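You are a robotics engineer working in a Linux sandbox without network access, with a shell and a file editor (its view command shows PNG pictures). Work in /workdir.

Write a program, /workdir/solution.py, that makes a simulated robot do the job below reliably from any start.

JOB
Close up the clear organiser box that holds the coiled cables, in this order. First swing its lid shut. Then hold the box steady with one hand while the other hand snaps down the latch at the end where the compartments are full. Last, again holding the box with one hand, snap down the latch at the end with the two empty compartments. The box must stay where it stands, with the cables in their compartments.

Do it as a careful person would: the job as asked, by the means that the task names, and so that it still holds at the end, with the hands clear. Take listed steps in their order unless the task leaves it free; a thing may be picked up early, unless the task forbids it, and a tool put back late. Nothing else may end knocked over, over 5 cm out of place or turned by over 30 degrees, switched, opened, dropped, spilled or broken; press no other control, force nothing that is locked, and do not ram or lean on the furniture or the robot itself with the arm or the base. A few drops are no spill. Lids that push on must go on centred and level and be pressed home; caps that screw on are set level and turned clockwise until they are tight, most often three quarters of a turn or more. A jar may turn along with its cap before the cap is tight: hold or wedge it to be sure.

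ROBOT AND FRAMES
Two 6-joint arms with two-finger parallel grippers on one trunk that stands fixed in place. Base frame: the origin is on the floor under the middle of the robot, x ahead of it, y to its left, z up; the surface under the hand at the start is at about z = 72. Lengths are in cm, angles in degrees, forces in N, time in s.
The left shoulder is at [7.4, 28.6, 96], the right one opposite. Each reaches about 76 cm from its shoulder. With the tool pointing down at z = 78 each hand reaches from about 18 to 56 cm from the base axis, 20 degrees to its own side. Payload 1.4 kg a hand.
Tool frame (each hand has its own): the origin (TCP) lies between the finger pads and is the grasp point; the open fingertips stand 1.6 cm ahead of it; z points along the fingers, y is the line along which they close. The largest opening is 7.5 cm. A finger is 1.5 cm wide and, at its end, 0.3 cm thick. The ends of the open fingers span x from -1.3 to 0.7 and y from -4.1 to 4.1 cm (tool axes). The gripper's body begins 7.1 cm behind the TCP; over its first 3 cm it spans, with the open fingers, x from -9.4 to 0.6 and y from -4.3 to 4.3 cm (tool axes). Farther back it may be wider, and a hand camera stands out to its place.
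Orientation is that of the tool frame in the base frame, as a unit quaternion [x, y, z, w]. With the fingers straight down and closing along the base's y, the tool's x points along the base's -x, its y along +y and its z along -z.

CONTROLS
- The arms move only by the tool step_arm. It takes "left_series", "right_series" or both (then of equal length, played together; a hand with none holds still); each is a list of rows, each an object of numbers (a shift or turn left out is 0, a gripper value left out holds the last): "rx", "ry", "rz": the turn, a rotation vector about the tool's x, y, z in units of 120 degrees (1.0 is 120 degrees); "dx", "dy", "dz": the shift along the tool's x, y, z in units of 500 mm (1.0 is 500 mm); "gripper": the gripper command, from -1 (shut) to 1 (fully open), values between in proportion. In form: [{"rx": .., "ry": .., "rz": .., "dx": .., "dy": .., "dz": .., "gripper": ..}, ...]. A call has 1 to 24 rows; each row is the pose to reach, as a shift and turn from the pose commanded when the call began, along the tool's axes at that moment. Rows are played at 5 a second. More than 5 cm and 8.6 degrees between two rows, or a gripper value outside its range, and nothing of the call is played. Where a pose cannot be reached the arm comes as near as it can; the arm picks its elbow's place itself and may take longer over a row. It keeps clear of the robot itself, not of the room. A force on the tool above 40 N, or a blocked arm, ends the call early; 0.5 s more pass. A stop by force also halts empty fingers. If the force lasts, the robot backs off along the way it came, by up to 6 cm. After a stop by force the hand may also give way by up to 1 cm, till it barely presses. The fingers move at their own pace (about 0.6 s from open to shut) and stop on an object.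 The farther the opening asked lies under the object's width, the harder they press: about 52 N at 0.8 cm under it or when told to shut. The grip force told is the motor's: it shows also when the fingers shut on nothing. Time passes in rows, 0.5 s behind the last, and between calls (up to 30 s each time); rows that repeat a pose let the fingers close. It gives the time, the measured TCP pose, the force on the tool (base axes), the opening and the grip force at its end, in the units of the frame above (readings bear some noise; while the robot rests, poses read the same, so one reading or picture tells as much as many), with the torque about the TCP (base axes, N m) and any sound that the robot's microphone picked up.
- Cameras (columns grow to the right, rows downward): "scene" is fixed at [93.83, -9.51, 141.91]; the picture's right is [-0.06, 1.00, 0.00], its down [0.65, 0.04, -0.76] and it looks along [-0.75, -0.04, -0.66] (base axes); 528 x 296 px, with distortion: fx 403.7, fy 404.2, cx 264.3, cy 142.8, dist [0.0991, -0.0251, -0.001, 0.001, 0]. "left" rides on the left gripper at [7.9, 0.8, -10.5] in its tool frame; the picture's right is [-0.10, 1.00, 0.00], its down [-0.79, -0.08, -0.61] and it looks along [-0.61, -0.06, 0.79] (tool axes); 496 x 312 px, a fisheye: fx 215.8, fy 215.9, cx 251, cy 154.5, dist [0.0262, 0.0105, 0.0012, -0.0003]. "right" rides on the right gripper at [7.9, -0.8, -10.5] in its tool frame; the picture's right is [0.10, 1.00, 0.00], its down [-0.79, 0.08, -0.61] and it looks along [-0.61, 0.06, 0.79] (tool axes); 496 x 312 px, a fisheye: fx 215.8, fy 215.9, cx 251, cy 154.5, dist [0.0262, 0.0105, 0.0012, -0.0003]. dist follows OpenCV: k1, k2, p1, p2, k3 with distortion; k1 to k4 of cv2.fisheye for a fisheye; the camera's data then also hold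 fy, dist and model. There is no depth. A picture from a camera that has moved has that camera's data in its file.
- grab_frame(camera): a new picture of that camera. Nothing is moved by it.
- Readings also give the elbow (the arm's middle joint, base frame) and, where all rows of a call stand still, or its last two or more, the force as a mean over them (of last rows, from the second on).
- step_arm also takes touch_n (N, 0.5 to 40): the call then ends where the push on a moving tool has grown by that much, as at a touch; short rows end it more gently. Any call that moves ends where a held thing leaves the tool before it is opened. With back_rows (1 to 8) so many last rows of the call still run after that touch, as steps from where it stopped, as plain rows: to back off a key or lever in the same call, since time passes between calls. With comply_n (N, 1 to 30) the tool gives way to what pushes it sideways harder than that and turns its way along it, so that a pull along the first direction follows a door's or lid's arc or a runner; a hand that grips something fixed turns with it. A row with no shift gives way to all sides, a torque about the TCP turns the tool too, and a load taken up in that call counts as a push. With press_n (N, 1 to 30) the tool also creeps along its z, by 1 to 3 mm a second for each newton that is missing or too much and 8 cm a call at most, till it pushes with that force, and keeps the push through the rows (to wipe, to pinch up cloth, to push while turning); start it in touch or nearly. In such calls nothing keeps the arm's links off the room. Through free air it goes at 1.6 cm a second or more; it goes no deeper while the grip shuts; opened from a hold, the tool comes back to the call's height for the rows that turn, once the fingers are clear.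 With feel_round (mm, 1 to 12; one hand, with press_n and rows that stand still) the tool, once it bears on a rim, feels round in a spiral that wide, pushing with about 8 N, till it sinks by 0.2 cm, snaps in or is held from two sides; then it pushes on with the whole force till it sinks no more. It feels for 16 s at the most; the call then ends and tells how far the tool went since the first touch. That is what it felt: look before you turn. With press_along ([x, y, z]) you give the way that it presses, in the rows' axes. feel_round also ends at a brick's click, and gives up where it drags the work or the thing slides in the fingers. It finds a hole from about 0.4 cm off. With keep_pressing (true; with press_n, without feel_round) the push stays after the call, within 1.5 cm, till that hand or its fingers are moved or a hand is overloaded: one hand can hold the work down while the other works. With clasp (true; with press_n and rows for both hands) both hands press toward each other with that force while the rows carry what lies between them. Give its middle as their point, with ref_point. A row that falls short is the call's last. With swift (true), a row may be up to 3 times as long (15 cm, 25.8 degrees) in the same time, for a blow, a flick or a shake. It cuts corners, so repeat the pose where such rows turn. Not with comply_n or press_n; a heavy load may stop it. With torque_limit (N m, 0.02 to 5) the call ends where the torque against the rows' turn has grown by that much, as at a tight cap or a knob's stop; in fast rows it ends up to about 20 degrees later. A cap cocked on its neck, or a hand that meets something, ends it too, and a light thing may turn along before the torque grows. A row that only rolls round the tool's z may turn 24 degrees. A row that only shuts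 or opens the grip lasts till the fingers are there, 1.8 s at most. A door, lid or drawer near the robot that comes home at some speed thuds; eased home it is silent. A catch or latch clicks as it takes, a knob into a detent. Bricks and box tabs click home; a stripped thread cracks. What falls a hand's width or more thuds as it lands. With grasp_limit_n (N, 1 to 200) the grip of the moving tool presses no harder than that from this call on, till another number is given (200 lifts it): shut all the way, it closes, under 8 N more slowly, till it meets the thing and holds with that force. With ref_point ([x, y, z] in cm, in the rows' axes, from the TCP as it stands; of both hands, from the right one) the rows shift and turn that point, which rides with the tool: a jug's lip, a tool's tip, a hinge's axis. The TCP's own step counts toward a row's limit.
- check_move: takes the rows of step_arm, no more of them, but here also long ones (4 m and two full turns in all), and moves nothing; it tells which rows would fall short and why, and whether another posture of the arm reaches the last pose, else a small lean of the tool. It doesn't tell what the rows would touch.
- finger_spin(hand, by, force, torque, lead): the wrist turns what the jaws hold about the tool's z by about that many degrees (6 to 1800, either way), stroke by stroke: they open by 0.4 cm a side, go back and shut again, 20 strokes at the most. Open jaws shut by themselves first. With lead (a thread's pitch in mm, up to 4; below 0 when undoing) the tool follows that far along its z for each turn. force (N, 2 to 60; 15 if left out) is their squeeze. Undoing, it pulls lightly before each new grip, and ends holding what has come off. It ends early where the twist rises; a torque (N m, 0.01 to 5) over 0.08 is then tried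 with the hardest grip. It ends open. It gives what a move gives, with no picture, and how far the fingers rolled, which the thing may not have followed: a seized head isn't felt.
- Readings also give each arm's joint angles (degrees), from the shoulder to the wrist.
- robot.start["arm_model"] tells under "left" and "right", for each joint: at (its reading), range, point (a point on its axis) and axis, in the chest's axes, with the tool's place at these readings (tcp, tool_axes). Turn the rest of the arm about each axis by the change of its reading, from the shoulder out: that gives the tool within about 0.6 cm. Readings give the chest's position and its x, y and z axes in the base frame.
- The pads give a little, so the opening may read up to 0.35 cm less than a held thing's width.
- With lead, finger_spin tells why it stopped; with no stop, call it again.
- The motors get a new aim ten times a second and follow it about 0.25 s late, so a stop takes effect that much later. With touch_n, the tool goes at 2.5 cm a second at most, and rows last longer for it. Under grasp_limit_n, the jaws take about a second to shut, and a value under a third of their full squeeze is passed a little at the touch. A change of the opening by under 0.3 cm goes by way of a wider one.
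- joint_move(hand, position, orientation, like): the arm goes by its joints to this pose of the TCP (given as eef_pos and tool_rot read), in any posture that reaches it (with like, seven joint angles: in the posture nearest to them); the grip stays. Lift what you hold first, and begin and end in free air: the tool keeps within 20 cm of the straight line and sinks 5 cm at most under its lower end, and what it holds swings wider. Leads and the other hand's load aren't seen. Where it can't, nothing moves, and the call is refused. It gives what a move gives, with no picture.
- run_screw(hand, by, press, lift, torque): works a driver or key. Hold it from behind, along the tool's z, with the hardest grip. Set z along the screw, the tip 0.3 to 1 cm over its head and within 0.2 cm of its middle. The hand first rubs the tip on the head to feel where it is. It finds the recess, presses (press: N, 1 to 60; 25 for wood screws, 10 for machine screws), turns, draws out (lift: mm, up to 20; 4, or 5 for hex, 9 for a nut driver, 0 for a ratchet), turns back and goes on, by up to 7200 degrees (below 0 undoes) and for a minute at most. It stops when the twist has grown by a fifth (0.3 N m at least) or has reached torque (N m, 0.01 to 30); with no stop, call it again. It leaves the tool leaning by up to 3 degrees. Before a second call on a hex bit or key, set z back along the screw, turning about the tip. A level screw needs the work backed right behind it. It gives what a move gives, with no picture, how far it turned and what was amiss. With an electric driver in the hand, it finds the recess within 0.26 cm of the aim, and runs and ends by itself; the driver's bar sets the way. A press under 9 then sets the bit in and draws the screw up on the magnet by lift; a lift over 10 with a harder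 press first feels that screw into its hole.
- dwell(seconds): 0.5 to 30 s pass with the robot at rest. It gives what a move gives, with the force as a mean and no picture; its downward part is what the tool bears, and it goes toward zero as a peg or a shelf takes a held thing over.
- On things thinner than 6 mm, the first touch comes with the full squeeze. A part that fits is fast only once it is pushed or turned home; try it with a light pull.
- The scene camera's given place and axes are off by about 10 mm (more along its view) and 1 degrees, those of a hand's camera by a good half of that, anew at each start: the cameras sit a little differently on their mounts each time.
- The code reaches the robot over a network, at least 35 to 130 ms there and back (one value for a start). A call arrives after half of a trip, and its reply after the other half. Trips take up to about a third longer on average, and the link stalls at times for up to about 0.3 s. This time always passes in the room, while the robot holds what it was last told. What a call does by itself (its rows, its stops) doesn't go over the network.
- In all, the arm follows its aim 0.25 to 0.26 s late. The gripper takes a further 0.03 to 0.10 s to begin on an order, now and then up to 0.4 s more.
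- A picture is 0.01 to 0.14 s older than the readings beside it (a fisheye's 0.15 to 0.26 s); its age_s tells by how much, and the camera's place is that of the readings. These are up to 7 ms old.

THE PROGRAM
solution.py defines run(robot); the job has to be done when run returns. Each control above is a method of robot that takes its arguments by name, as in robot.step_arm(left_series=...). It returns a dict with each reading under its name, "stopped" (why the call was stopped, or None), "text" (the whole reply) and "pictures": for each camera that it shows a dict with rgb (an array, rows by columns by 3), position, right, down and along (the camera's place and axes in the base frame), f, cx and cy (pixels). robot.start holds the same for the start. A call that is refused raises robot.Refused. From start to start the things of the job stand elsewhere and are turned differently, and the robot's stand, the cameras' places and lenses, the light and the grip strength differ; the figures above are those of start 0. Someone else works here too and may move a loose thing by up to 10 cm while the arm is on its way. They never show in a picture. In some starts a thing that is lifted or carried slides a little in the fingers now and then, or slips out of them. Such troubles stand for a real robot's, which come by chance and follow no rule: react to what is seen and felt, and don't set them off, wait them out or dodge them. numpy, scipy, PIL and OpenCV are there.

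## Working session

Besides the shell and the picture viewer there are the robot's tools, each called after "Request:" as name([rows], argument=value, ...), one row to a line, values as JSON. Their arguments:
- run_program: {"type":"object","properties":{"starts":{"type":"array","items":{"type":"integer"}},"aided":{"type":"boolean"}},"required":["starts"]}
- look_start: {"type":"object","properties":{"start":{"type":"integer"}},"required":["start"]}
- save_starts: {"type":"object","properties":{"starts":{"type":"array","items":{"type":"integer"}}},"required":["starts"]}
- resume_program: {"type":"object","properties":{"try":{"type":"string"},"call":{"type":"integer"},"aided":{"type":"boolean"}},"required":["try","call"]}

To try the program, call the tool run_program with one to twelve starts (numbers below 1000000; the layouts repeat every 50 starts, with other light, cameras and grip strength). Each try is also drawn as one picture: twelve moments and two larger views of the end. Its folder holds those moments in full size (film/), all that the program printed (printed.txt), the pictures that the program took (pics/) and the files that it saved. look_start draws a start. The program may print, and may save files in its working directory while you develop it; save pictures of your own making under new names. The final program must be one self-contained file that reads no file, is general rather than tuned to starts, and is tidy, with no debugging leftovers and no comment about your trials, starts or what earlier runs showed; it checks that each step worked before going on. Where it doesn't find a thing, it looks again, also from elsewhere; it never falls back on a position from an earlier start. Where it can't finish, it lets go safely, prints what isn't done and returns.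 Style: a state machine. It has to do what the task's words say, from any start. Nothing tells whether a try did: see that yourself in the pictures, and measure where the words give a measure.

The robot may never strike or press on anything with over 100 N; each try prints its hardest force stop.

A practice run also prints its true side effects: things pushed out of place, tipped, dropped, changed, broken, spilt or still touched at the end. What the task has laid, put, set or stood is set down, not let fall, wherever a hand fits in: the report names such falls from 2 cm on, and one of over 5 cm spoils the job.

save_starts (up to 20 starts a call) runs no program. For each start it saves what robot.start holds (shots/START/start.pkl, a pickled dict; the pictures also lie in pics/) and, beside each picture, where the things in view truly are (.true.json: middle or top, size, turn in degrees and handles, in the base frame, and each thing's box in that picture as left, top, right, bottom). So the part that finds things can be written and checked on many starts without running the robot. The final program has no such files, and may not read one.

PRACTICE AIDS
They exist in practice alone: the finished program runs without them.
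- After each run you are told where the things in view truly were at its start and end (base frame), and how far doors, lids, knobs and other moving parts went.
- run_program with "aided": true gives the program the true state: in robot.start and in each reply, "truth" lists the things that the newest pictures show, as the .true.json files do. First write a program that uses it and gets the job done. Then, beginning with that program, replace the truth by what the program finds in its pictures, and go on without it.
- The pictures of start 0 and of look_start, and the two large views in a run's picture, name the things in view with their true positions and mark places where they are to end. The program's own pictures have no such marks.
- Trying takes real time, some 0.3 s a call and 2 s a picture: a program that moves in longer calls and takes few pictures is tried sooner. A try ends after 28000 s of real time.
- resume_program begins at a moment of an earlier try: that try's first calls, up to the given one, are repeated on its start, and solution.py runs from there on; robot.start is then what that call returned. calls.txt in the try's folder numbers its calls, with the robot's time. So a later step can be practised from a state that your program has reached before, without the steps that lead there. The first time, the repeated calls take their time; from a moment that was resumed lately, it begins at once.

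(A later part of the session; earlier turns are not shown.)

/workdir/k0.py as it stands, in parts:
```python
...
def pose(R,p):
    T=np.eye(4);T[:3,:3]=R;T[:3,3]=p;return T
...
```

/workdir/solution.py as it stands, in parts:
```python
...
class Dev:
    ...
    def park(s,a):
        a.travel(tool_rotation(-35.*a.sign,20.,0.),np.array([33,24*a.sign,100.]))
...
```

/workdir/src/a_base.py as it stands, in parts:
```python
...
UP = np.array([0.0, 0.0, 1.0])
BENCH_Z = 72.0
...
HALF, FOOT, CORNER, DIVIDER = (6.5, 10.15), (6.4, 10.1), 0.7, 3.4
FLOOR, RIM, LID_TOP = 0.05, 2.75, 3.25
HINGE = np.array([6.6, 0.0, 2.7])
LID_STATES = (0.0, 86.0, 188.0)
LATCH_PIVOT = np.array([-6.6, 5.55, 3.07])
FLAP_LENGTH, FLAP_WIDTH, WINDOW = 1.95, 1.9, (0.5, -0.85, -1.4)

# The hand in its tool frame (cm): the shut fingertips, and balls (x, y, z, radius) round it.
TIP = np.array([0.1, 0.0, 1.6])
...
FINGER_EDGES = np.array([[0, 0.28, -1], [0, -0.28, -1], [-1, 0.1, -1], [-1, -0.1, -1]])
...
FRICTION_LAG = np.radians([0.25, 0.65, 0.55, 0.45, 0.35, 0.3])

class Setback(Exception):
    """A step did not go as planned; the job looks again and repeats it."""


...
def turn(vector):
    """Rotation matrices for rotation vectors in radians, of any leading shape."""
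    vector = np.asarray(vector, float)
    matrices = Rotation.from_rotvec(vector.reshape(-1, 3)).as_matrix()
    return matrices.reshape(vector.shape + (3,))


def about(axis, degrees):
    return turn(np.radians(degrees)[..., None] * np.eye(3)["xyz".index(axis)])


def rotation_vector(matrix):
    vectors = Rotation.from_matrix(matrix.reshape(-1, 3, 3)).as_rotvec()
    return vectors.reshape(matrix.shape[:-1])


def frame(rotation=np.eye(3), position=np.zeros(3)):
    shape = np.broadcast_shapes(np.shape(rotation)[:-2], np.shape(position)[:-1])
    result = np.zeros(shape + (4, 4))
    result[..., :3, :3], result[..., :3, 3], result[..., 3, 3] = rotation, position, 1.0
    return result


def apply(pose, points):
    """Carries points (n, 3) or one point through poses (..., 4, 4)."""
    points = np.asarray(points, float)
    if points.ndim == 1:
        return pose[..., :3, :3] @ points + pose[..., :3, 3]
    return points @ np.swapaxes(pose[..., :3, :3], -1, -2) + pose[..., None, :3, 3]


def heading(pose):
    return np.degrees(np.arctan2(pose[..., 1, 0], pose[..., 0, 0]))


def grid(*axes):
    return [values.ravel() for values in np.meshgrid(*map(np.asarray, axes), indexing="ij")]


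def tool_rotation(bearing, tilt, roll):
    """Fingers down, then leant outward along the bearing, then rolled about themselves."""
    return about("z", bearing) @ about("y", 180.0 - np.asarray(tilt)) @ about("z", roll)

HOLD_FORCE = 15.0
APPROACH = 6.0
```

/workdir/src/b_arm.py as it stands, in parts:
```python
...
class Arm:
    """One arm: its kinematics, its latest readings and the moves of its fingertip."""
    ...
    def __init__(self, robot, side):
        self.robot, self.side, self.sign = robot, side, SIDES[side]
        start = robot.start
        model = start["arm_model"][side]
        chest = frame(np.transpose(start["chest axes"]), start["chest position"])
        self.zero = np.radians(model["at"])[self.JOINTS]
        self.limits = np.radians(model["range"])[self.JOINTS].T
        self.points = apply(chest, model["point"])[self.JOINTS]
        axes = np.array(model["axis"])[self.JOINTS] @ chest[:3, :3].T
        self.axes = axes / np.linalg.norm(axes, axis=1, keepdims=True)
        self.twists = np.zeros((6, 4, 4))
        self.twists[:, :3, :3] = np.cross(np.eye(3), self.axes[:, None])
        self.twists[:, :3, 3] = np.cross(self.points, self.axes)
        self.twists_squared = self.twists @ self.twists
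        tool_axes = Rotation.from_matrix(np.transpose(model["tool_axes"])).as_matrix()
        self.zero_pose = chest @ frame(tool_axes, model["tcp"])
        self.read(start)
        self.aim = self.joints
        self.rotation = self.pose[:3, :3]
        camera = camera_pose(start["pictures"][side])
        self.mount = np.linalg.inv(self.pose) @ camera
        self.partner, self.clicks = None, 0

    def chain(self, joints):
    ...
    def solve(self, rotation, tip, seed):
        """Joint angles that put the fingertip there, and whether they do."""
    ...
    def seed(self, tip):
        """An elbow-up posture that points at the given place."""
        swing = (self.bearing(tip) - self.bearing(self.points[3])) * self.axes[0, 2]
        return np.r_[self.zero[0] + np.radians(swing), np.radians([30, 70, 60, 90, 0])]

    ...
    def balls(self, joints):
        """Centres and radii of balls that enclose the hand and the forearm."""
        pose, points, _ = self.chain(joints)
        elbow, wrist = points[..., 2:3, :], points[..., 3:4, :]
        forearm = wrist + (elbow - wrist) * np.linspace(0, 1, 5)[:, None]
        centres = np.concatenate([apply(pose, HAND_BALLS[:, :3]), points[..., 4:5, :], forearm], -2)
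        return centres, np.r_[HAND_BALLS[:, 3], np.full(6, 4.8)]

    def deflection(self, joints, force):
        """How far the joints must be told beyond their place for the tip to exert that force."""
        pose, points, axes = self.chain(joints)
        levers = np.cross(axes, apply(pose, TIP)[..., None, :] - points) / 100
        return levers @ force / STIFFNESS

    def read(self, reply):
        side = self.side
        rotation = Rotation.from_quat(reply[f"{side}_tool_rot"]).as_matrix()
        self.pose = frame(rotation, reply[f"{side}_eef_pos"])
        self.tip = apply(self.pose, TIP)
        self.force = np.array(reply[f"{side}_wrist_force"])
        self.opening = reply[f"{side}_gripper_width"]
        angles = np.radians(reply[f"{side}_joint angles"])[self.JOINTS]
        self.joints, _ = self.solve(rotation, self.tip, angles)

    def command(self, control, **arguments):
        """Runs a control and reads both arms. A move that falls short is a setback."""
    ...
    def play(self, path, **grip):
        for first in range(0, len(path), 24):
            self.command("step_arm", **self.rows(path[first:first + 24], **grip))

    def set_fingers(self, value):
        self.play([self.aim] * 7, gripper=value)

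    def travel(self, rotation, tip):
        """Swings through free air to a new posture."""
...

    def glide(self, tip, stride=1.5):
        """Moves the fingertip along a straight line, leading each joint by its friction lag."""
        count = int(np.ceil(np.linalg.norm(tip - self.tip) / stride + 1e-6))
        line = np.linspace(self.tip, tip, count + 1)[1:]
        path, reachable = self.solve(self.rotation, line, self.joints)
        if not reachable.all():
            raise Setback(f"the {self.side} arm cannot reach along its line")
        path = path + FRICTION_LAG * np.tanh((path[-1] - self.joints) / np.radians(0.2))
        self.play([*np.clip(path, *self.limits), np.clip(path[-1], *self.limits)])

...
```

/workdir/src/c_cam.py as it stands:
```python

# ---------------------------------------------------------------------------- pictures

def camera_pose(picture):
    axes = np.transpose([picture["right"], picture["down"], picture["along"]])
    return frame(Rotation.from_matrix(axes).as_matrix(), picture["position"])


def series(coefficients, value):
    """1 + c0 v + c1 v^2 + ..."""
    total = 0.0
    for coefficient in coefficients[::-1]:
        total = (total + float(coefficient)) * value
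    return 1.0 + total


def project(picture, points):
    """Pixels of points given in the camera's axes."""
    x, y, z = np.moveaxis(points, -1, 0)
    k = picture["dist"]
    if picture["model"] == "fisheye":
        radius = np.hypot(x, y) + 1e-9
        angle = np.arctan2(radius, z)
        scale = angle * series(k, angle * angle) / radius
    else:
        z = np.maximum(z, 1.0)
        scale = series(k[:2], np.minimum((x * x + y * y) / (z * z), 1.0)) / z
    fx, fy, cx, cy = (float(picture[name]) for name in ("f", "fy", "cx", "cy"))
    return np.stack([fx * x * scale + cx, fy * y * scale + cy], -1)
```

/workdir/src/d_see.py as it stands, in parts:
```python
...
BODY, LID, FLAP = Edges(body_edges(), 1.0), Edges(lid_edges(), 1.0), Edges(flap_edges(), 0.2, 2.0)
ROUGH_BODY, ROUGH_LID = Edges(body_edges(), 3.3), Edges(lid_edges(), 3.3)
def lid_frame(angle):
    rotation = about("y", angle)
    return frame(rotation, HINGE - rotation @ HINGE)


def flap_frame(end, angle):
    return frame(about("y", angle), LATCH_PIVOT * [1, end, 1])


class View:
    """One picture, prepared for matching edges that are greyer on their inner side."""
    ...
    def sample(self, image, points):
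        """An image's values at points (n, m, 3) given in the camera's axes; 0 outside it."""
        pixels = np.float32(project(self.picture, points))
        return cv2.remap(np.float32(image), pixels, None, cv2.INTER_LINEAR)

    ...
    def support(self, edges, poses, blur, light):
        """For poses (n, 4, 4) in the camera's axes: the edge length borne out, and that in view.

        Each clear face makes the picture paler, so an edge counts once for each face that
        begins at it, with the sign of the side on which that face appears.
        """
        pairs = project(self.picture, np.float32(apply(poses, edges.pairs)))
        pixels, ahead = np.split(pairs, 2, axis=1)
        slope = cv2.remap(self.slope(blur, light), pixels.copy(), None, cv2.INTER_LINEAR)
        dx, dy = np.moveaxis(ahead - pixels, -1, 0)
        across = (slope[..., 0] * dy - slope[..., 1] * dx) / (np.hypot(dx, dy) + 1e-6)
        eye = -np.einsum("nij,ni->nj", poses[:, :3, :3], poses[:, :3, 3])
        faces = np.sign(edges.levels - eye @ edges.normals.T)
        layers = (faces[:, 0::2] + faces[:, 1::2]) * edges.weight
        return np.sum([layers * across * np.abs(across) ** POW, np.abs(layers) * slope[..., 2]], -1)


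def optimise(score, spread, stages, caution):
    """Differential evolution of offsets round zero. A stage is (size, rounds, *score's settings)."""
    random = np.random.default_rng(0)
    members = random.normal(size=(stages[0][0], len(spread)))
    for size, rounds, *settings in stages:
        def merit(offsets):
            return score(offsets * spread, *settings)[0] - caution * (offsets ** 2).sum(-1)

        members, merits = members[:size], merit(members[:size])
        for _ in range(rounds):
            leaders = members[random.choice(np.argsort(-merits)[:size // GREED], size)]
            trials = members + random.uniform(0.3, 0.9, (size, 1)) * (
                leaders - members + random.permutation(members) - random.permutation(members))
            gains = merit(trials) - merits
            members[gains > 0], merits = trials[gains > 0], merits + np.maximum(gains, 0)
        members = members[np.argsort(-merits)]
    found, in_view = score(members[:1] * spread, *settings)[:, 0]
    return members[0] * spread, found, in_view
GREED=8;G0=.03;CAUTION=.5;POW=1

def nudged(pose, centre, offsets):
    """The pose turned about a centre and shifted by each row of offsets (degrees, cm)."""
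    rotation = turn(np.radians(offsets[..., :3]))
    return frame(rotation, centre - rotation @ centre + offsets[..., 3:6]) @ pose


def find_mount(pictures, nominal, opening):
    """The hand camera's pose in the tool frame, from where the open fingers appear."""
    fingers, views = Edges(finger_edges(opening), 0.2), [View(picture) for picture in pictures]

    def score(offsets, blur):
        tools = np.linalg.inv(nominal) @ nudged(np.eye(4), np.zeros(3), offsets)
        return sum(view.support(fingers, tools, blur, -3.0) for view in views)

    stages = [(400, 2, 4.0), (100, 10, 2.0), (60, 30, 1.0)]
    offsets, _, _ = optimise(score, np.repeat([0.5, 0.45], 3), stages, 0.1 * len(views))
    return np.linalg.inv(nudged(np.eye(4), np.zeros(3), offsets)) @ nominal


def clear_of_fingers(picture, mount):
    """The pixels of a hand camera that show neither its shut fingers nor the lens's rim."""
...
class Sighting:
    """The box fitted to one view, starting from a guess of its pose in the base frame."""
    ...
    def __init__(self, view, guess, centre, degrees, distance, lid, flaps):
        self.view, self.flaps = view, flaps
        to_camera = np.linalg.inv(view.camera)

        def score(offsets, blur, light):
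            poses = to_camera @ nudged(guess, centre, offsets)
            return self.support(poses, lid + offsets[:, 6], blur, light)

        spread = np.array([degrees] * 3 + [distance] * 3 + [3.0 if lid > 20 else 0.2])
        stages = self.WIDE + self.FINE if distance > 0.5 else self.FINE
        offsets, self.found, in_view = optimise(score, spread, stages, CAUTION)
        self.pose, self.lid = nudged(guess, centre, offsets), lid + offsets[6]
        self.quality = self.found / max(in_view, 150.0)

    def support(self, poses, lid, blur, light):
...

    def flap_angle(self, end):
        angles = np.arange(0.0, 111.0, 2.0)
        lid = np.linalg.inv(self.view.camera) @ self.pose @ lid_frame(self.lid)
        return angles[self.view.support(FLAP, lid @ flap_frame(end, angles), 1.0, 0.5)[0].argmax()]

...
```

View /workdir/v/a.png

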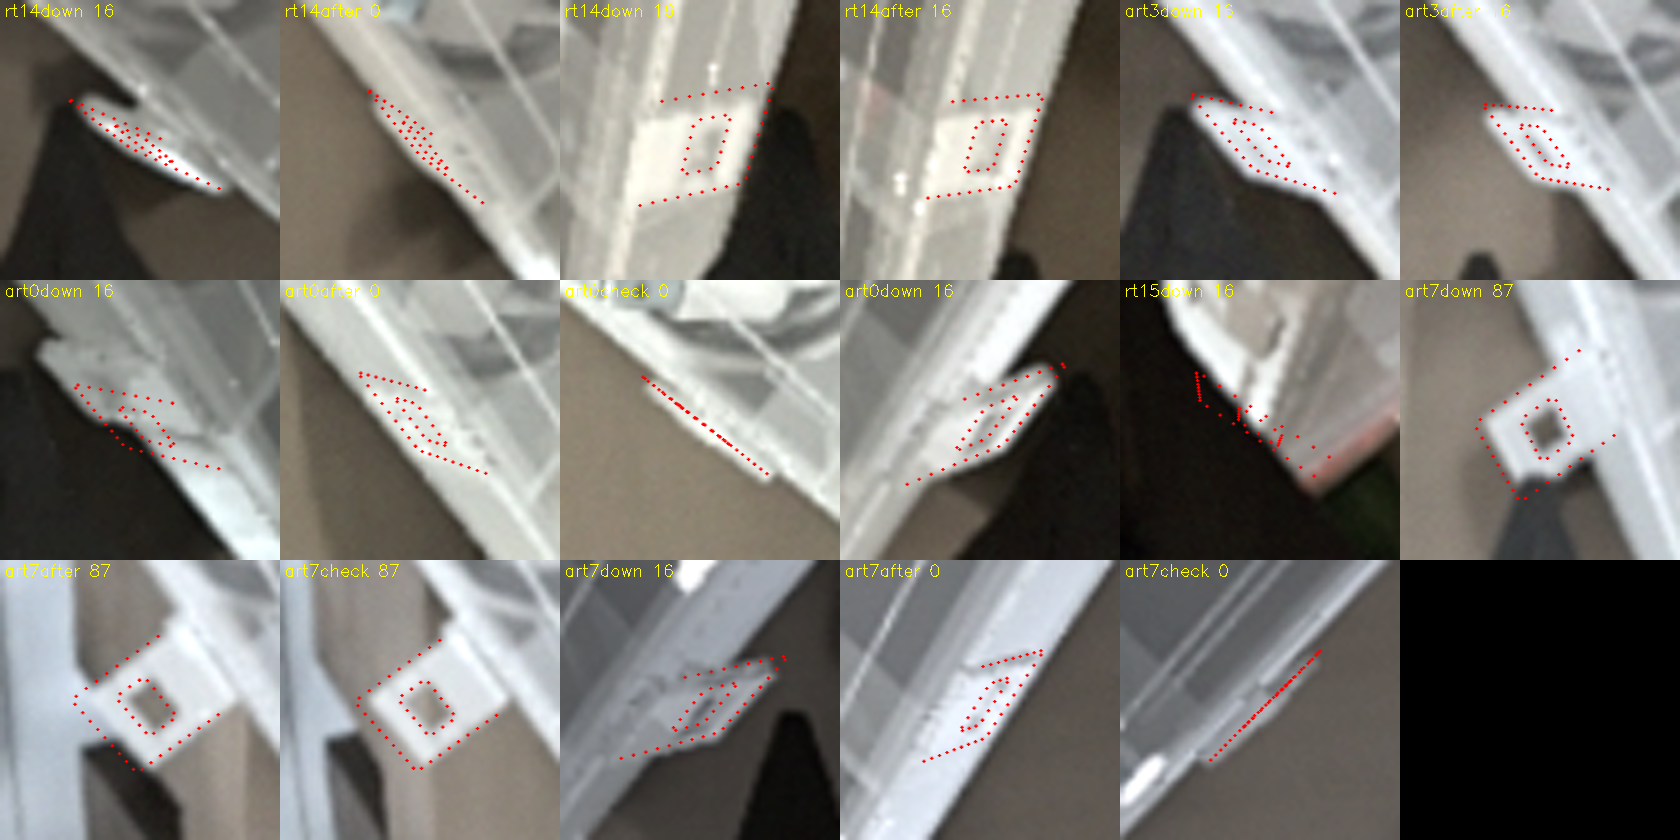

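```bash
cd /workdir; cp -r src src_old; python - <<'EOF'
import re
a=open('src/a_base.py').read()
a=a[:a.index('\nHOLD_FORCE = 15.0')]
a=a.replace('''LID_STATES = (0.0, 86.0, 188.0)
''','''LID_EDGE = np.array([-HALF[0], 0.0, 3.0])
SHUT, UPRIGHT, FLAT = LID_STATES = 0.0, 86.0, 188.0
''').replace('''FLAP_LENGTH, FLAP_WIDTH, WINDOW = 1.95, 1.9, (0.5, -0.85, -1.4)
''','''FLAP_LENGTH, FLAP_WIDTH, WINDOW = 1.95, 1.9, (0.5, -0.85, -1.4)
FLAP_OPEN, FLAP_FLUSH = 88.0, 12.0
''').replace('''

class Setback''','''
# The fingertip's ways (cm): from the lid's top edge, and in the box frame for the left latch.
HOOK_LOOKOUT = np.array([1.5, 0.0, 9.0])
HOOK_STROKE = np.array([[3.5, 0.0, 1.2], [1.2, 0.0, -1.8], [-4.0, 0.0, -2.5]])
LATCH_LOOKOUT, LATCH_HOVER, LATCH_BELOW, LATCH_TOUCH = np.array([
    [-8.2, 5.55, 8.5], [-7.7, 5.55, 5.0], [-7.7, 5.55, 1.2], [-7.1, 5.55, 1.2]])
APPROACH = 6.0

# Places to survey the bench from: the left fingertip, its bearing and its tilt.
LOOKOUTS = [((33, 24, 100), -35, 20), ((28, 34, 99), -50, 15), ((38, 16, 103), -10, 15)]

HOLD_FORCE, PUSH_FORCE, PUSH_DIP = 9.0, 16.0, 20.0
GOOD_FIT, MAX_SETBACKS = 0.28, 10


class Setback''').replace('''def apply(pose''','''def pivot(rotation, centre):
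    """The pose that turns about a point."""
    return frame(rotation, centre - rotation @ centre)


def apply(pose''')
open('src/a_base.py','w').write(a)

d=open('src/d_see.py').read()
d=d.replace('GREED=8;G0=.03;CAUTION=.5;POW=1\n','\n').replace('size // GREED','size // 8').replace('G0 * (1','0.03 * (1').replace('np.abs(across) ** POW','np.abs(across)').replace('stages, CAUTION)','stages, 2.0)')
d=d.replace('''    rotation = about("y", angle)
    return frame(rotation, HINGE - rotation @ HINGE)''','''    return pivot(about("y", angle), HINGE)''')
d=d.replace('''    rotation = turn(np.radians(offsets[..., :3]))
    return frame(rotation, centre - rotation @ centre + offsets[..., 3:6]) @ pose''','''    turned = pivot(turn(np.radians(offsets[..., :3])), centre)
    return frame(position=offsets[..., 3:6]) @ turned @ pose''')
i=d.index('    def flap_angle');
d=d[:i]+'''    def lid_quality(self):
        found, in_view = self.view.support(LID, self.seen @ lid_frame([self.lid]), 1.0, 0.5)[:, 0]
        return found / max(in_view, 30.0)

    def flap_angle(self, end):
        angles = np.arange(0.0, 111.0, 2.0)
        flaps = self.seen @ lid_frame(self.lid) @ flap_frame(end, angles)
        return angles[self.view.support(FLAP, flaps, 1.0, 0.5)[0].argmax()]

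    def fullness(self):
        """A vote for the end whose compartments show more fine pattern; the left one is above 0."""
        fine, coarse = (cv2.GaussianBlur(self.view.brightness, (0, 0), blur) for blur in (0.8, 2.0))
        x, y = grid(np.r_[-4.9:-1.4:0.5, 1.4:4.9:0.5], np.r_[5:8.6:0.5])
        points = np.array([apply(self.seen, np.c_[x, y * end, np.ones_like(x)]) for end in (1, -1)])
        free = self.view.sample(self.view.free, points)
        pattern = (self.view.sample(np.abs(fine - coarse), points) * free).sum(-1) + 1e-6
        left, right = pattern / (free.sum(-1) + 1e-6)
        return np.log(left / right) * free.mean(-1).min() * self.quality ** 2


def search_bench(views):
    """Tries the box all over the bench. Gives each view's sighting of it, and the lid's state."""
    axes = np.arange(27.0, 82.0, 1.5), np.arange(-33.0, 34.0, 1.5), np.arange(-75.0, 76.0, 7.5)
    x, y, turned = grid(*axes)
    boxes = frame(about("z", turned), np.c_[x, y, np.full_like(x, BENCH_Z)])
    parts = [(ROUGH_BODY, np.eye(4))] + [(ROUGH_LID, lid_frame(lid)) for lid in LID_STATES]
    scores = []
    for view in views:
        batches = np.array_split(np.linalg.inv(view.camera) @ boxes, 40)
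        body, *lids = (
            np.concatenate([view.support(edges, poses @ part, 3.0, 0.0)[0] for poses in batches])
            for edges, part in parts)
        scores.append(np.maximum(0, body + np.max(lids, 0)).reshape([len(axis) for axis in axes]))
    votes = sum(maximum_filter(score, (5, 5, 3)) ** 3 for score in scores).ravel()
    best = (votes + 0.01 * sum(scores).ravel() ** 3).argmax()
    near = (np.hypot(x - x[best], y - y[best]) < 5) & (np.abs(turned - turned[best]) < 10)
    guesses = [boxes[np.where(near, score.ravel(), -1).argmax()] for score in scores]
    sightings = {lid: [Sighting(view, guess, guess[:3, 3], 2.0, 0.8, lid, {})
                       for view, guess in zip(views, guesses)] for lid in LID_STATES}
    evidence = {lid: np.median([one.lid_quality() for one in sightings[lid]]) - doubt
                for lid, doubt in ((UPRIGHT, 0.12), (FLAT, 0.3))}
    lid = max(evidence, key=evidence.get) if max(evidence.values()) > 0 else SHUT
    return sightings[lid], lid
'''
d=d.replace('''        self.quality = self.found / max(in_view, 150.0)''','''        self.seen, self.quality = to_camera @ self.pose, found / max(in_view, 150.0)''').replace('offsets, self.found, in_view','offsets, found, in_view')
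open('src/d_see.py','w').write(d)

b=open('src/b_arm.py').read()
b=b.replace('''        camera = camera_pose(start["pictures"][side])
        self.mount = np.linalg.inv(self.pose) @ camera
        self.partner, self.clicks = None, 0
''','''        self.mount = np.linalg.inv(self.pose) @ camera_pose(start["pictures"][side])
        self.partner, self.clicks, self.way_out = None, 0, []
        self.eye, self.box, self.skew = None, None, np.eye(3)
''')
b=b[:b.index('    def glide')]+'''    def park(self, lookout):
        tip, bearing, tilt = lookout
        self.travel(tool_rotation(self.sign * bearing, tilt, 0), np.multiply(tip, [1, self.sign, 1]))

    def glide(self, tip, stride=1.5):
        """Moves the fingertip along a straight line, leading each joint by its friction lag."""
        count = int(np.ceil(np.linalg.norm(tip - self.tip) / stride + 1e-6))
        line = np.linspace(self.tip, tip, count + 1)[1:]
        path, _ = self.solve(self.rotation, line, self.joints)
        path = path + FRICTION_LAG * np.tanh((path[-1] - self.joints) / np.radians(0.2))
        self.play(np.clip([*path, path[-1]], *self.limits))

    def place(self, spot, stride=1.5, tolerance=0.15):
        """Glides to a spot of the box and corrects what the readings show is missing."""
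        goal = tip = apply(self.box, spot)
        for _ in range(4):
            self.glide(goal, stride)
            miss = np.linalg.norm(tip - self.tip)
            if miss < tolerance or miss > 1.5:
                break
            goal = goal + 0.4 * (tip - self.tip)
        if miss > max(tolerance, 0.6):
            raise Setback(f"the {self.side} fingertip stays {miss:.1f} cm off its place")

    def spot(self):
        """Where the fingertip is in the box frame."""
        return apply(np.linalg.inv(self.box), self.tip)

    def loaded(self, tip, force):
        """The joint angles to command for the fingertip to exert a force (N) at that place."""
        joints, _ = self.solve(self.rotation, tip, self.joints)
        return np.clip(joints + self.deflection(joints, force), *self.limits)

    def exerted(self):
        """The fingertip's force as the joints' deflection shows it."""
        per_newton = np.transpose([self.deflection(self.joints, axis) for axis in np.eye(3)])
        return np.linalg.lstsq(per_newton / FRICTION_LAG[:, None],
                               (self.aim - self.joints) / FRICTION_LAG, rcond=None)[0]

    def withdraw(self):
        """Takes any load off the fingertip and leaves the box by the way noted."""
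        if self.way_out:
            ease({self: self.joints})
        while self.way_out:
            self.glide(self.tip + self.way_out.pop(0), 2.5)

    def picture(self):
        self.command("dwell", seconds=0.5)
        return self.robot.grab_frame(camera=self.side)["pictures"][self.side]

    def calibrate(self):
        """Finds from the open fingers how the hand's camera sits, then shuts them."""
        self.set_fingers(1.0)
        pictures = [self.picture()]
        self.park(LOOKOUTS[0])
        pictures.append(self.picture())
        self.mount = find_mount(pictures, self.mount, self.opening)
        self.set_fingers(-1.0)
        self.eye = View(pictures[0], free=clear_of_fingers(pictures[0], self.mount))

    def view(self):
        picture = self.picture()
        return View(picture, self.pose @ self.mount, self.eye.free)

    def locate(self, lid, flaps, spreads):
        """Finds the box from the fingertip, so that errors of the arm's readings drop out.

        self.box is where the box lies in terms of these readings; self.skew is how far the
        hand truly stands turned from them.
        """
        view, guess = self.view(), pivot(self.skew, self.tip) @ self.box
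        for degrees, distance in spreads:
            sighting = Sighting(view, guess, self.tip, degrees, distance, lid, flaps)
            if sighting.quality > GOOD_FIT:
                self.skew = sighting.pose[:3, :3] @ self.box[:3, :3].T
                self.box = pivot(self.skew.T, self.tip) @ sighting.pose
                return sighting
        raise Setback(f"the {self.side} hand does not see the box where it was")


def ease(goals):
    """Takes one arm or both to commanded joint angles together, in small steps."""
    count = 1 + int(max(np.abs(goal - arm.aim).max() for arm, goal in goals.items()) / 0.026)
    rows = {}
    for arm, goal in goals.items():
        rows.update(arm.rows([*np.linspace(arm.aim, goal, min(count, 23) + 1)[1:], goal]))
    arm.command("step_arm", **rows)
'''
b=b.replace('''        self.force = np.array(reply[f"{side}_wrist_force"])
''','')
open('src/b_arm.py','w').write(b)
EOF
cat > src/e_plan.py <<'EOF'


# ---------------------------------------------------------------------------- postures

def postures(arm, box, spots, bearings, tilts, rolls):
    """Tool rotations with which the fingertip reaches all these spots of the box.

    The hand works at the first spot and looks from the last. Gives the rotations, their tilts,
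    the joint angles at the first spot, and costs for a strained arm or a poor view.
    """
    tips = apply(box, spots)
    bearing, tilt, roll = grid(bearings, tilts, rolls)
    rotation = tool_rotation(bearing, tilt, arm.sign * roll)
    joints, reached = arm.solve(rotation, tips[:, None], arm.seed(tips[0]))
    slack = np.degrees(np.minimum(joints - arm.limits[0], arm.limits[1] - joints)).min(0)
    centres, radii = arm.balls(joints[0])
    lowest = (centres[:, 2:, 2] - radii[2:]).min(-1)
    floor = min(tips[0, 2] + 0.5, BENCH_Z + LID_TOP + 1)
    usable = reached.all(0) & (slack.min(-1) > 4) & (lowest > floor)

    cameras = frame(rotation, tips[-1] - rotation @ TIP) @ arm.mount
    outline = np.transpose(grid(np.linspace(-1, 1, 3) * HALF[0], np.linspace(-1, 1, 5) * HALF[1], [RIM]))
    hidden = 1 - arm.eye.sample(arm.eye.free, apply(np.linalg.inv(cameras) @ box, outline)).mean(-1)
    cost = (np.abs(np.degrees(joints[0, :, 4]) - 90) / 60 + np.maximum(0, 30 - slack[:, 2]) / 12
            + 5 * hidden)
    return rotation[usable], tilt[usable], joints[0, usable], cost[usable]


def plan_hook(arms, box, edge):
    """Chooses the hand, its rotation and the part of the lid's top edge to pull on."""
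    options = []
    for arm in arms:
        for across in (0.0, 8.2 * arm.sign):
            spot = edge + [0, across, 0]
            bearings = arm.bearing(apply(box, spot)) + np.array([-15, 0, 15])
            rotations, tilts, joints, cost = postures(
                arm, box, spot + [*HOOK_STROKE[[1, 0, 2]], HOOK_LOOKOUT], bearings,
                np.arange(15, 71, 5), np.arange(0, 91, 15))
            centres, radii = arm.balls(joints)
            from_hinge = (centres - apply(box, HINGE)) @ box[:3, :3]
            room = (np.hypot(from_hinge[..., 0], from_hinge[..., 2]) - radii)[:, 2:].min(-1)
            cost = cost + np.abs(tilts - 30) / 20 + 0.25 * abs(across) + np.maximum(0, 15 - room) / 2
            options += [(c, arm, rotation, spot) for c, rotation in zip(cost, rotations)]
    if not options:
        raise Setback("the top of the lid is out of reach")
    return min(options, key=lambda option: option[0])[1:]


def plan_latch(snapper, holder, box, end):
    """Chooses both hands' rotations and the holder's spot so that the hands keep apart."""
    rotations, tilts, joints, cost = postures(
        snapper, box, np.multiply([LATCH_TOUCH, LATCH_LOOKOUT], [1, end, 1]),
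        heading(box) + np.arange(-50, 51, 10), np.arange(20, 61, 5), np.arange(30, 121, 15))
    in_box = box[:3, :3].T @ rotations
    edges = FINGER_EDGES @ np.swapaxes(in_box, 1, 2)
    tip_leads = (edges[..., 0].max(-1) < 0.0) & (edges[..., 2].min(-1) > 0.35)
    flatness = np.abs(in_box[:, 0, 1]) / np.linalg.norm(in_box[:, :2, 1], axis=1)
    cost = cost + np.abs(tilts - 30) / 20 + 3 * (1 - flatness)
    best = [i for i in np.argsort(cost) if tip_leads[i]][:100]
    if not best:
        raise Setback("the latch is out of reach")
    rotations, cost = rotations[best], cost[best]
    centres, radii = snapper.balls(joints[best])

    options = []
    for x, y, penalty in ((1.0, 3.0, 0.0), (3.2, 1.5, 0.4), (0.0, 0.0, 0.6), (1.0, -3.0, 2.0)):
        hold = np.array([x, y * end, LID_TOP])
        bearings = holder.bearing(apply(box, hold)) - holder.sign * np.array([0, 15, 30, 45])
        for rotation, tilt, posture, strain in zip(*postures(
                holder, box, [hold, hold + APPROACH * UP], bearings, np.arange(10, 61, 5), [0, 35, 70])):
            loaded = posture + holder.deflection(posture, -HOLD_FORCE * UP)
            others = holder.balls(np.array([posture, loaded]))[0].reshape(-1, 3)
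            apart = cdist(centres.reshape(-1, 3), others).reshape(len(best), len(radii), -1)
            gap = (apart - radii[:, None] - np.tile(radii, 2)).min((1, 2))
            total = cost + strain + tilt / 15 + penalty + np.maximum(0, 6 - gap) / 1.5
            options += [(total[i], rotations[i], rotation, hold) for i in np.flatnonzero(gap > 1.5)]
    if not options:
        raise Setback("the two hands do not fit at the box")
    return min(options, key=lambda option: option[0])[1:]
EOF
cat > src/f_job.py <<'EOF'


# ----------------------------------------------------------------------------- the job

class Job:
    """The state machine. Each state does one step, checks it and gives the next state."""

    AFAR, AGAIN = [(3.0, 2.0), (4.0, 4.0)], [(1.0, 0.5), (3.0, 2.0)]

    def __init__(self, robot):
        self.robot = robot
        self.arms = left, right = Arm(robot, "left"), Arm(robot, "right")
        left.partner, right.partner = right, left
        self.box, self.lid, self.fullness, self.ends = None, None, 0.0, None
        self.flaps = {1: FLAP_OPEN, -1: FLAP_OPEN}
        self.setbacks = self.strokes = self.pushes = self.proofs = 0
        self.snapper = self.holder = self.hold = self.rest = None

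    def run(self):
        state = self.prepare
        while state and self.setbacks < MAX_SETBACKS:
            try:
                state = state()
            except (Setback, self.robot.Refused) as trouble:
                print(f"Setback: {trouble}")
                self.setbacks += 1
                state = self.prepare
        for _ in range(3):
            try:
                self.stand_back()
                break
            except (Setback, self.robot.Refused) as trouble:
                print(f"Setback: {trouble}")
        self.report()

    def report(self):
        steps = ["shut the lid", "snap the latch at the full end", "snap the latch at the empty end"]
        done = 0 if self.lid != SHUT else 1 if self.ends is None else 3 - len(self.ends)
        print("Not done: " + ", ".join(steps[done:]) if steps[done:] else "The box is closed up.")

    def stand_back(self):
        """Lets go, the pushing hand first, and parks both hands. Each setback brings a new view."""
        for arm in sorted(self.arms, key=lambda arm: arm is self.holder):
            arm.withdraw()
        for arm in self.arms:
            arm.park(LOOKOUTS[self.setbacks % len(LOOKOUTS)])

    def come_near(self, arm, rotation, spot):
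        """Brings a hand to a spot above the box, where it finds the box for itself."""
        arm.travel(rotation, apply(self.box, spot))
        arm.box, arm.skew = self.box, np.eye(3)
        return arm.locate(self.lid, self.flaps, self.AFAR)

    def moved(self, arm):
        """Takes over the box's place as the hand sees it. Tells whether the plan is outdated."""
        shift = (arm.box - self.box)[:3, 3] * [1, 1, 0]
        self.box = frame(position=shift) @ self.box
        return np.linalg.norm(shift) > 3.5

    def at_latch(self, spot):
        return spot * [1, self.ends[0], 1]

    def prepare(self):
        for arm in self.arms:
            if arm.eye is None:
                arm.calibrate()
        return self.survey

    def survey(self):
        """Finds the box and the state of its lid in all three cameras."""
        self.stand_back()
        views = [arm.view() for arm in self.arms]
        views.append(View(self.robot.grab_frame(camera="scene")["pictures"]["scene"]))
        sightings, lid = search_bench(views)
        qualities = np.array([sighting.quality for sighting in sightings]).clip(0)
        if qualities.max() < GOOD_FIT:
            raise Setback("the box is not in sight")
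        places = [[*sighting.pose[:2, 3], heading(sighting.pose)] for sighting in sightings]
        x, y, turned = np.average(places, 0, qualities ** 4 * [1, 1, 4])
        self.box, self.lid = frame(about("z", turned), [x, y, BENCH_Z]), lid
        self.fullness += sum(sighting.fullness() for sighting in sightings)
        if lid == FLAT:
            raise Setback("the lid lies flat on the bench, where no finger gets behind it")
        if lid == UPRIGHT:
            return self.shut_lid
        if self.ends is None:
            self.ends = [1, -1] if self.fullness > 0 else [-1, 1]
        return self.approach_latch

    def shut_lid(self):
        """Draws a fingertip over the lid's top edge from behind; the next survey checks it."""
        if self.strokes > 3:
            raise Setback("the lid does not come over")
        edge = apply(lid_frame(UPRIGHT), LID_EDGE)
        arm, rotation, spot = plan_hook(self.arms, self.box, edge)
        sighting = self.come_near(arm, rotation, spot + HOOK_LOOKOUT)
        if self.moved(arm):
            self.setbacks += 1
            self.stand_back()
            return self.shut_lid
        spot = spot + apply(lid_frame(sighting.lid), LID_EDGE) - edge
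        arm.way_out = [HOOK_LOOKOUT[2] * UP]
        arm.place(spot + HOOK_STROKE[0], 2.0, 1.0)
        for offset in HOOK_STROKE[1:] - 0.8 * self.strokes * UP:
            arm.glide(apply(arm.box, spot + offset), 0.6)
        self.strokes += 1
        return self.survey

    def approach_latch(self):
        """Brings the hand on the latch's side over it, and the other hand over the lid."""
        end = self.ends[0]
        self.snapper, self.holder = self.arms[::end]
        snapping, holding, self.hold = plan_latch(self.snapper, self.holder, self.box, end)
        self.come_near(self.snapper, snapping, self.at_latch(LATCH_LOOKOUT))
        if self.moved(self.snapper):
            self.setbacks += 1
            self.stand_back()
            return self.approach_latch
        self.come_near(self.holder, holding, self.hold + APPROACH * UP)
        return self.hold_box

    def hold_box(self):
        """Sets the holding hand's fingertips on the lid and presses the box to the bench."""
        holder = self.holder
        holder.way_out = [APPROACH * UP]
        holder.place(self.hold + 1.5 * UP, tolerance=0.4)
        holder.glide(apply(holder.box, self.hold - 1.0 * UP), 0.6)
        self.rest = holder.tip
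        ease({holder: holder.loaded(self.rest, -HOLD_FORCE * UP)})
        if abs(holder.spot()[2] - LID_TOP) > 1.5 or holder.exerted()[2] > -0.5 * HOLD_FORCE:
            raise Setback("the holding hand does not bear on the lid")
        return self.fold_flap

    def fold_flap(self):
        """Strokes the latch's flap down until it hangs before the box's wall."""
        snapper = self.snapper
        snapper.locate(SHUT, self.flaps, self.AGAIN)
        snapper.way_out = [-2.0 * snapper.box[:3, 0], 4.5 * UP]
        snapper.place(self.at_latch(LATCH_HOVER))
        snapper.locate(SHUT, self.flaps, self.AGAIN)
        snapper.place(self.at_latch(LATCH_HOVER))
        snapper.place(self.at_latch(LATCH_BELOW), 0.6, 0.3)
        return self.snap_flap

    def snap_flap(self):
        """Pushes the flap's end harder and harder, until the click that follows its first notch."""
        snapper, holder = self.snapper, self.holder
        tip = apply(snapper.box, self.at_latch(LATCH_TOUCH))
        inward = snapper.box[:3, 0]
        clicks = max(2, snapper.clicks + 1)
        for force in np.arange(3.0, PUSH_FORCE, 1.0):
            push = force * (inward - np.tan(np.radians(PUSH_DIP)) * UP)
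            brace = -HOLD_FORCE * UP - BRACE * max(0.0, force - 4.0) * inward
            ease({snapper: snapper.loaded(tip, push), holder: holder.loaded(self.rest, brace)})
            if snapper.clicks >= clicks or snapper.spot()[0] > LATCH_TOUCH[0] + 1.5:
                break
        ease({snapper: snapper.loaded(tip, 0 * UP), holder: holder.loaded(self.rest, -HOLD_FORCE * UP)})
        return self.check_latch

    def check_latch(self):
        """Lets go. The latch counts as snapped on two proofs: its second click, its flush look."""
        snapper, end = self.snapper, self.ends[0]
        snapper.withdraw()
        self.holder.withdraw()
        self.holder.park(LOOKOUTS[0])
        others = {-end: self.flaps[-end]}
        self.flaps[end] = snapper.locate(SHUT, others, self.AGAIN).flap_angle(end)
        self.moved(snapper)
        snapper.park(LOOKOUTS[0])
        self.proofs += int(snapper.clicks >= 2) + int(self.flaps[end] < FLAP_FLUSH)
        if self.proofs < 2:
            raise Setback("the latch is not surely snapped")
        self.flaps[self.ends.pop(0)], self.proofs = 0.0, 0
        return self.approach_latch if self.ends else None

BRACE=0.5
def run(robot):
    Job(robot).run()
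EOF
cat > src/x_dev.py <<'EOF'


# ---- development logging (not part of the final program)
import pickle,time
np.set_printoptions(precision=2,suppress=True,linewidth=200)
class Dev:
    def __init__(s,robot):
        s.robot=robot;s.start=robot.start;s.Refused=robot.Refused;s.truth={};s.n=0;s.upd(robot.start);s.t=0;s.b0=s.tb();s.lines=[];s.state=''
    def upd(s,rep):
        for t in rep.get('truth') or []: s.truth[t['name']]=t
    def log(s,*a):
        open('log.txt','a').write(' '.join(str(x) for x in a)+'\n')
    def __getattr__(s,control):
        real=getattr(s.robot,control)
        def f(**k):
            rep=real(**k);s.upd(rep);s.rep=rep
            if control!='grab_frame':
                s.t=rep['t']
                ex=[l[:150] for l in rep['text'].split('\n') if not l.startswith(('left_','right_','chest','t:','right joints','left joints','stop'))]
                if (ex and control!='dwell') or rep['stopped']: s.log('     ',control,rep['t'],rep['stopped'],ex)
            else:
                A=s.job.arms;cam=k['camera']
                pickle.dump(dict(pic=rep['pictures'][cam],truth=dict(s.truth),cam=cam,tag=s.state,pose={a.side:a.pose for a in A},joints={a.side:a.joints for a in A},opening={a.side:a.opening for a in A},mount={a.side:a.mount for a in A},box={a.side:a.box for a in A},skew={a.side:a.skew for a in A},lid=s.job.lid,flaps=dict(s.job.flaps)),open(f'snap_{s.n:03d}_{cam}_{s.state}.pkl','wb'));s.n+=1
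            return rep
        return f
    def tb(s):
        b=s.truth.get('clear organiser box')
        return frame(about('z',b['yaw']+90.),[*b['centre'][:2],72])@frame(position=[.24,0,0]) if b else np.eye(4)
    def tr(s):
        b=s.tb();return f"{[s.truth.get(k,{}).get('now') for k in('organiser box lid','left organiser box latch','right organiser box latch')]} d{apply(np.linalg.inv(s.b0),b[:3,3])[:2]} {heading(b)-heading(s.b0):.0f}"
def run(robot):
    global ease,search_bench
    D=Dev(robot);J=D.job=Job(D)
    def wrap(name):
        real=getattr(J,name)
        def f():
            D.state=name
            try: return real()
            except Exception as e: D.log('!!',e);raise
            finally: D.log('==',name,D.t,D.tr(),*([J.box[:2,3],heading(J.box).round(1),'true',D.tb()[:2,3],heading(D.tb()).round(),'lid',J.lid,'full %.2f'%J.fullness] if name=='survey' and J.box is not None else [J.flaps,J.snapper.clicks] if name=='check_latch' else [J.snapper.spot()] if name=='fold_flap' else [J.hold,J.holder.spot(),J.holder.exerted()@J.box[:3,:3]] if name=='hold_box' else []))
        setattr(J,name,f)
    for n in('prepare','survey','shut_lid','approach_latch','hold_box','fold_flap','snap_flap','check_latch'):wrap(n)
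    ol=Arm.locate
    def locate(a,*x):
        old=a.box;S=ol(a,*x);R=a.rotation
        D.log('   see',D.n-1,a.side,'q %.2f'%S.quality,'lid %.0f'%S.lid,'chg',apply(np.linalg.inv(old),a.box[:3,3]),'vs true',apply(np.linalg.inv(D.tb()),a.box[:3,3]),'skew',np.degrees(rotation_vector(a.skew)).round(1),'tilt %.0f'%np.degrees(np.arccos(-R[2,2])))
        return S
    Arm.locate=locate
    oi=Sighting.__init__
    def init(S,*x):
        oi(S,*x)
        if D.state!='survey' and S.quality<=GOOD_FIT:D.log('   poor',D.n-1,'%.2f'%S.quality)
    Sighting.__init__=init
    osb=search_bench
    def search_bench(v):
        S,lid=osb(v);D.log('   survey',*['%s %.0f q%.2f l%.2f f%.2f |'%(s.pose[:2,3].round(1),heading(s.pose),s.quality,s.lid_quality(),s.fullness()) for s in S]);return S,lid
    oe=ease
    def ease(g):
        oe(g)
        if len(g)==2:
            R=J.box[:3,:3];D.log('     push',D.tr(),J.snapper.spot(),J.snapper.exerted()@R,'hold',(J.holder.tip-J.rest)@R,J.holder.exerted()@R)
    J.run();D.log('END',D.t,D.tr())
EOF
cat > build.sh <<'EOF'
cd /workdir/src; cat a_base.py c_cam.py d_see.py b_arm.py e_plan.py f_job.py "$@" > ../solution.py; cd ..; python -c "import ast;ast.parse(open('solution.py').read())"
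EOF
sh build.sh x_dev.py; cat plan_test.py | head -30
```

```text
import pickle,json,sys,time,types
for f in('a_base','c_cam','b_arm','e_plan'): exec(open(f'src/{f}.py').read())
np.set_printoptions(precision=1,suppress=True,linewidth=200)
def sees(self,P):
    p=project(self.robot.start['pictures'][self.side],P);x,y=p[...,0],p[...,1]
    return (y>4)&(y<250)&(np.hypot(x-251,y-154)<235)&(y-122<np.abs(x-248)*1.5)
Arm.sees=sees
def truebox(s):
    T={}
    for c in ['scene','left','right']:
        for t in json.load(open(f'shots/{s}/pics/000_{c}.true.json'))['things']: T.setdefault(t['name'],t)
    b=T['clear organiser box'];return frame(about('z',b['yaw']+90.),[*b['centre'][:2],72]),T['organiser box lid']['now']
def desc(R,box):
    z=R[:,2];b=np.degrees(np.arctan2(z[1],z[0]));t=np.degrees(np.arccos(-z[2]));r=np.degrees(rotation_vector(tool_rotation(b,t,0.).T@R)[2])
    return f'b{b-heading(box):4.0f} t{t:3.0f} r{r:4.0f}'
if __name__=='__main__':
  for s in map(int,sys.argv[1:]):
    st=pickle.load(open(f'shots/{s}/start.pkl','rb'));R=types.SimpleNamespace(start=st)
    L,Rr=Arm(R,'left'),Arm(R,'right');box,_=truebox(s);t0=time.time()
    a,r,spot=plan_hook([L,Rr],box,np.array([6.5,0,15.9]));o=f'{s} {box[:2,3]} {heading(box):.0f} hook {a.side} {desc(r,box)} {spot}'
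    for sn,ho,e in((L,Rr,1),(Rr,L,-1)):
        c,r1,r2,hold,gap=plan_latch(sn,ho,box,e);o+=f' | {c:.1f} {desc(r1,box)} / {desc(r2,box)} {hold[:2]} gap {gap:.1f}'
    print(o,round(time.time()-t0,1))
```

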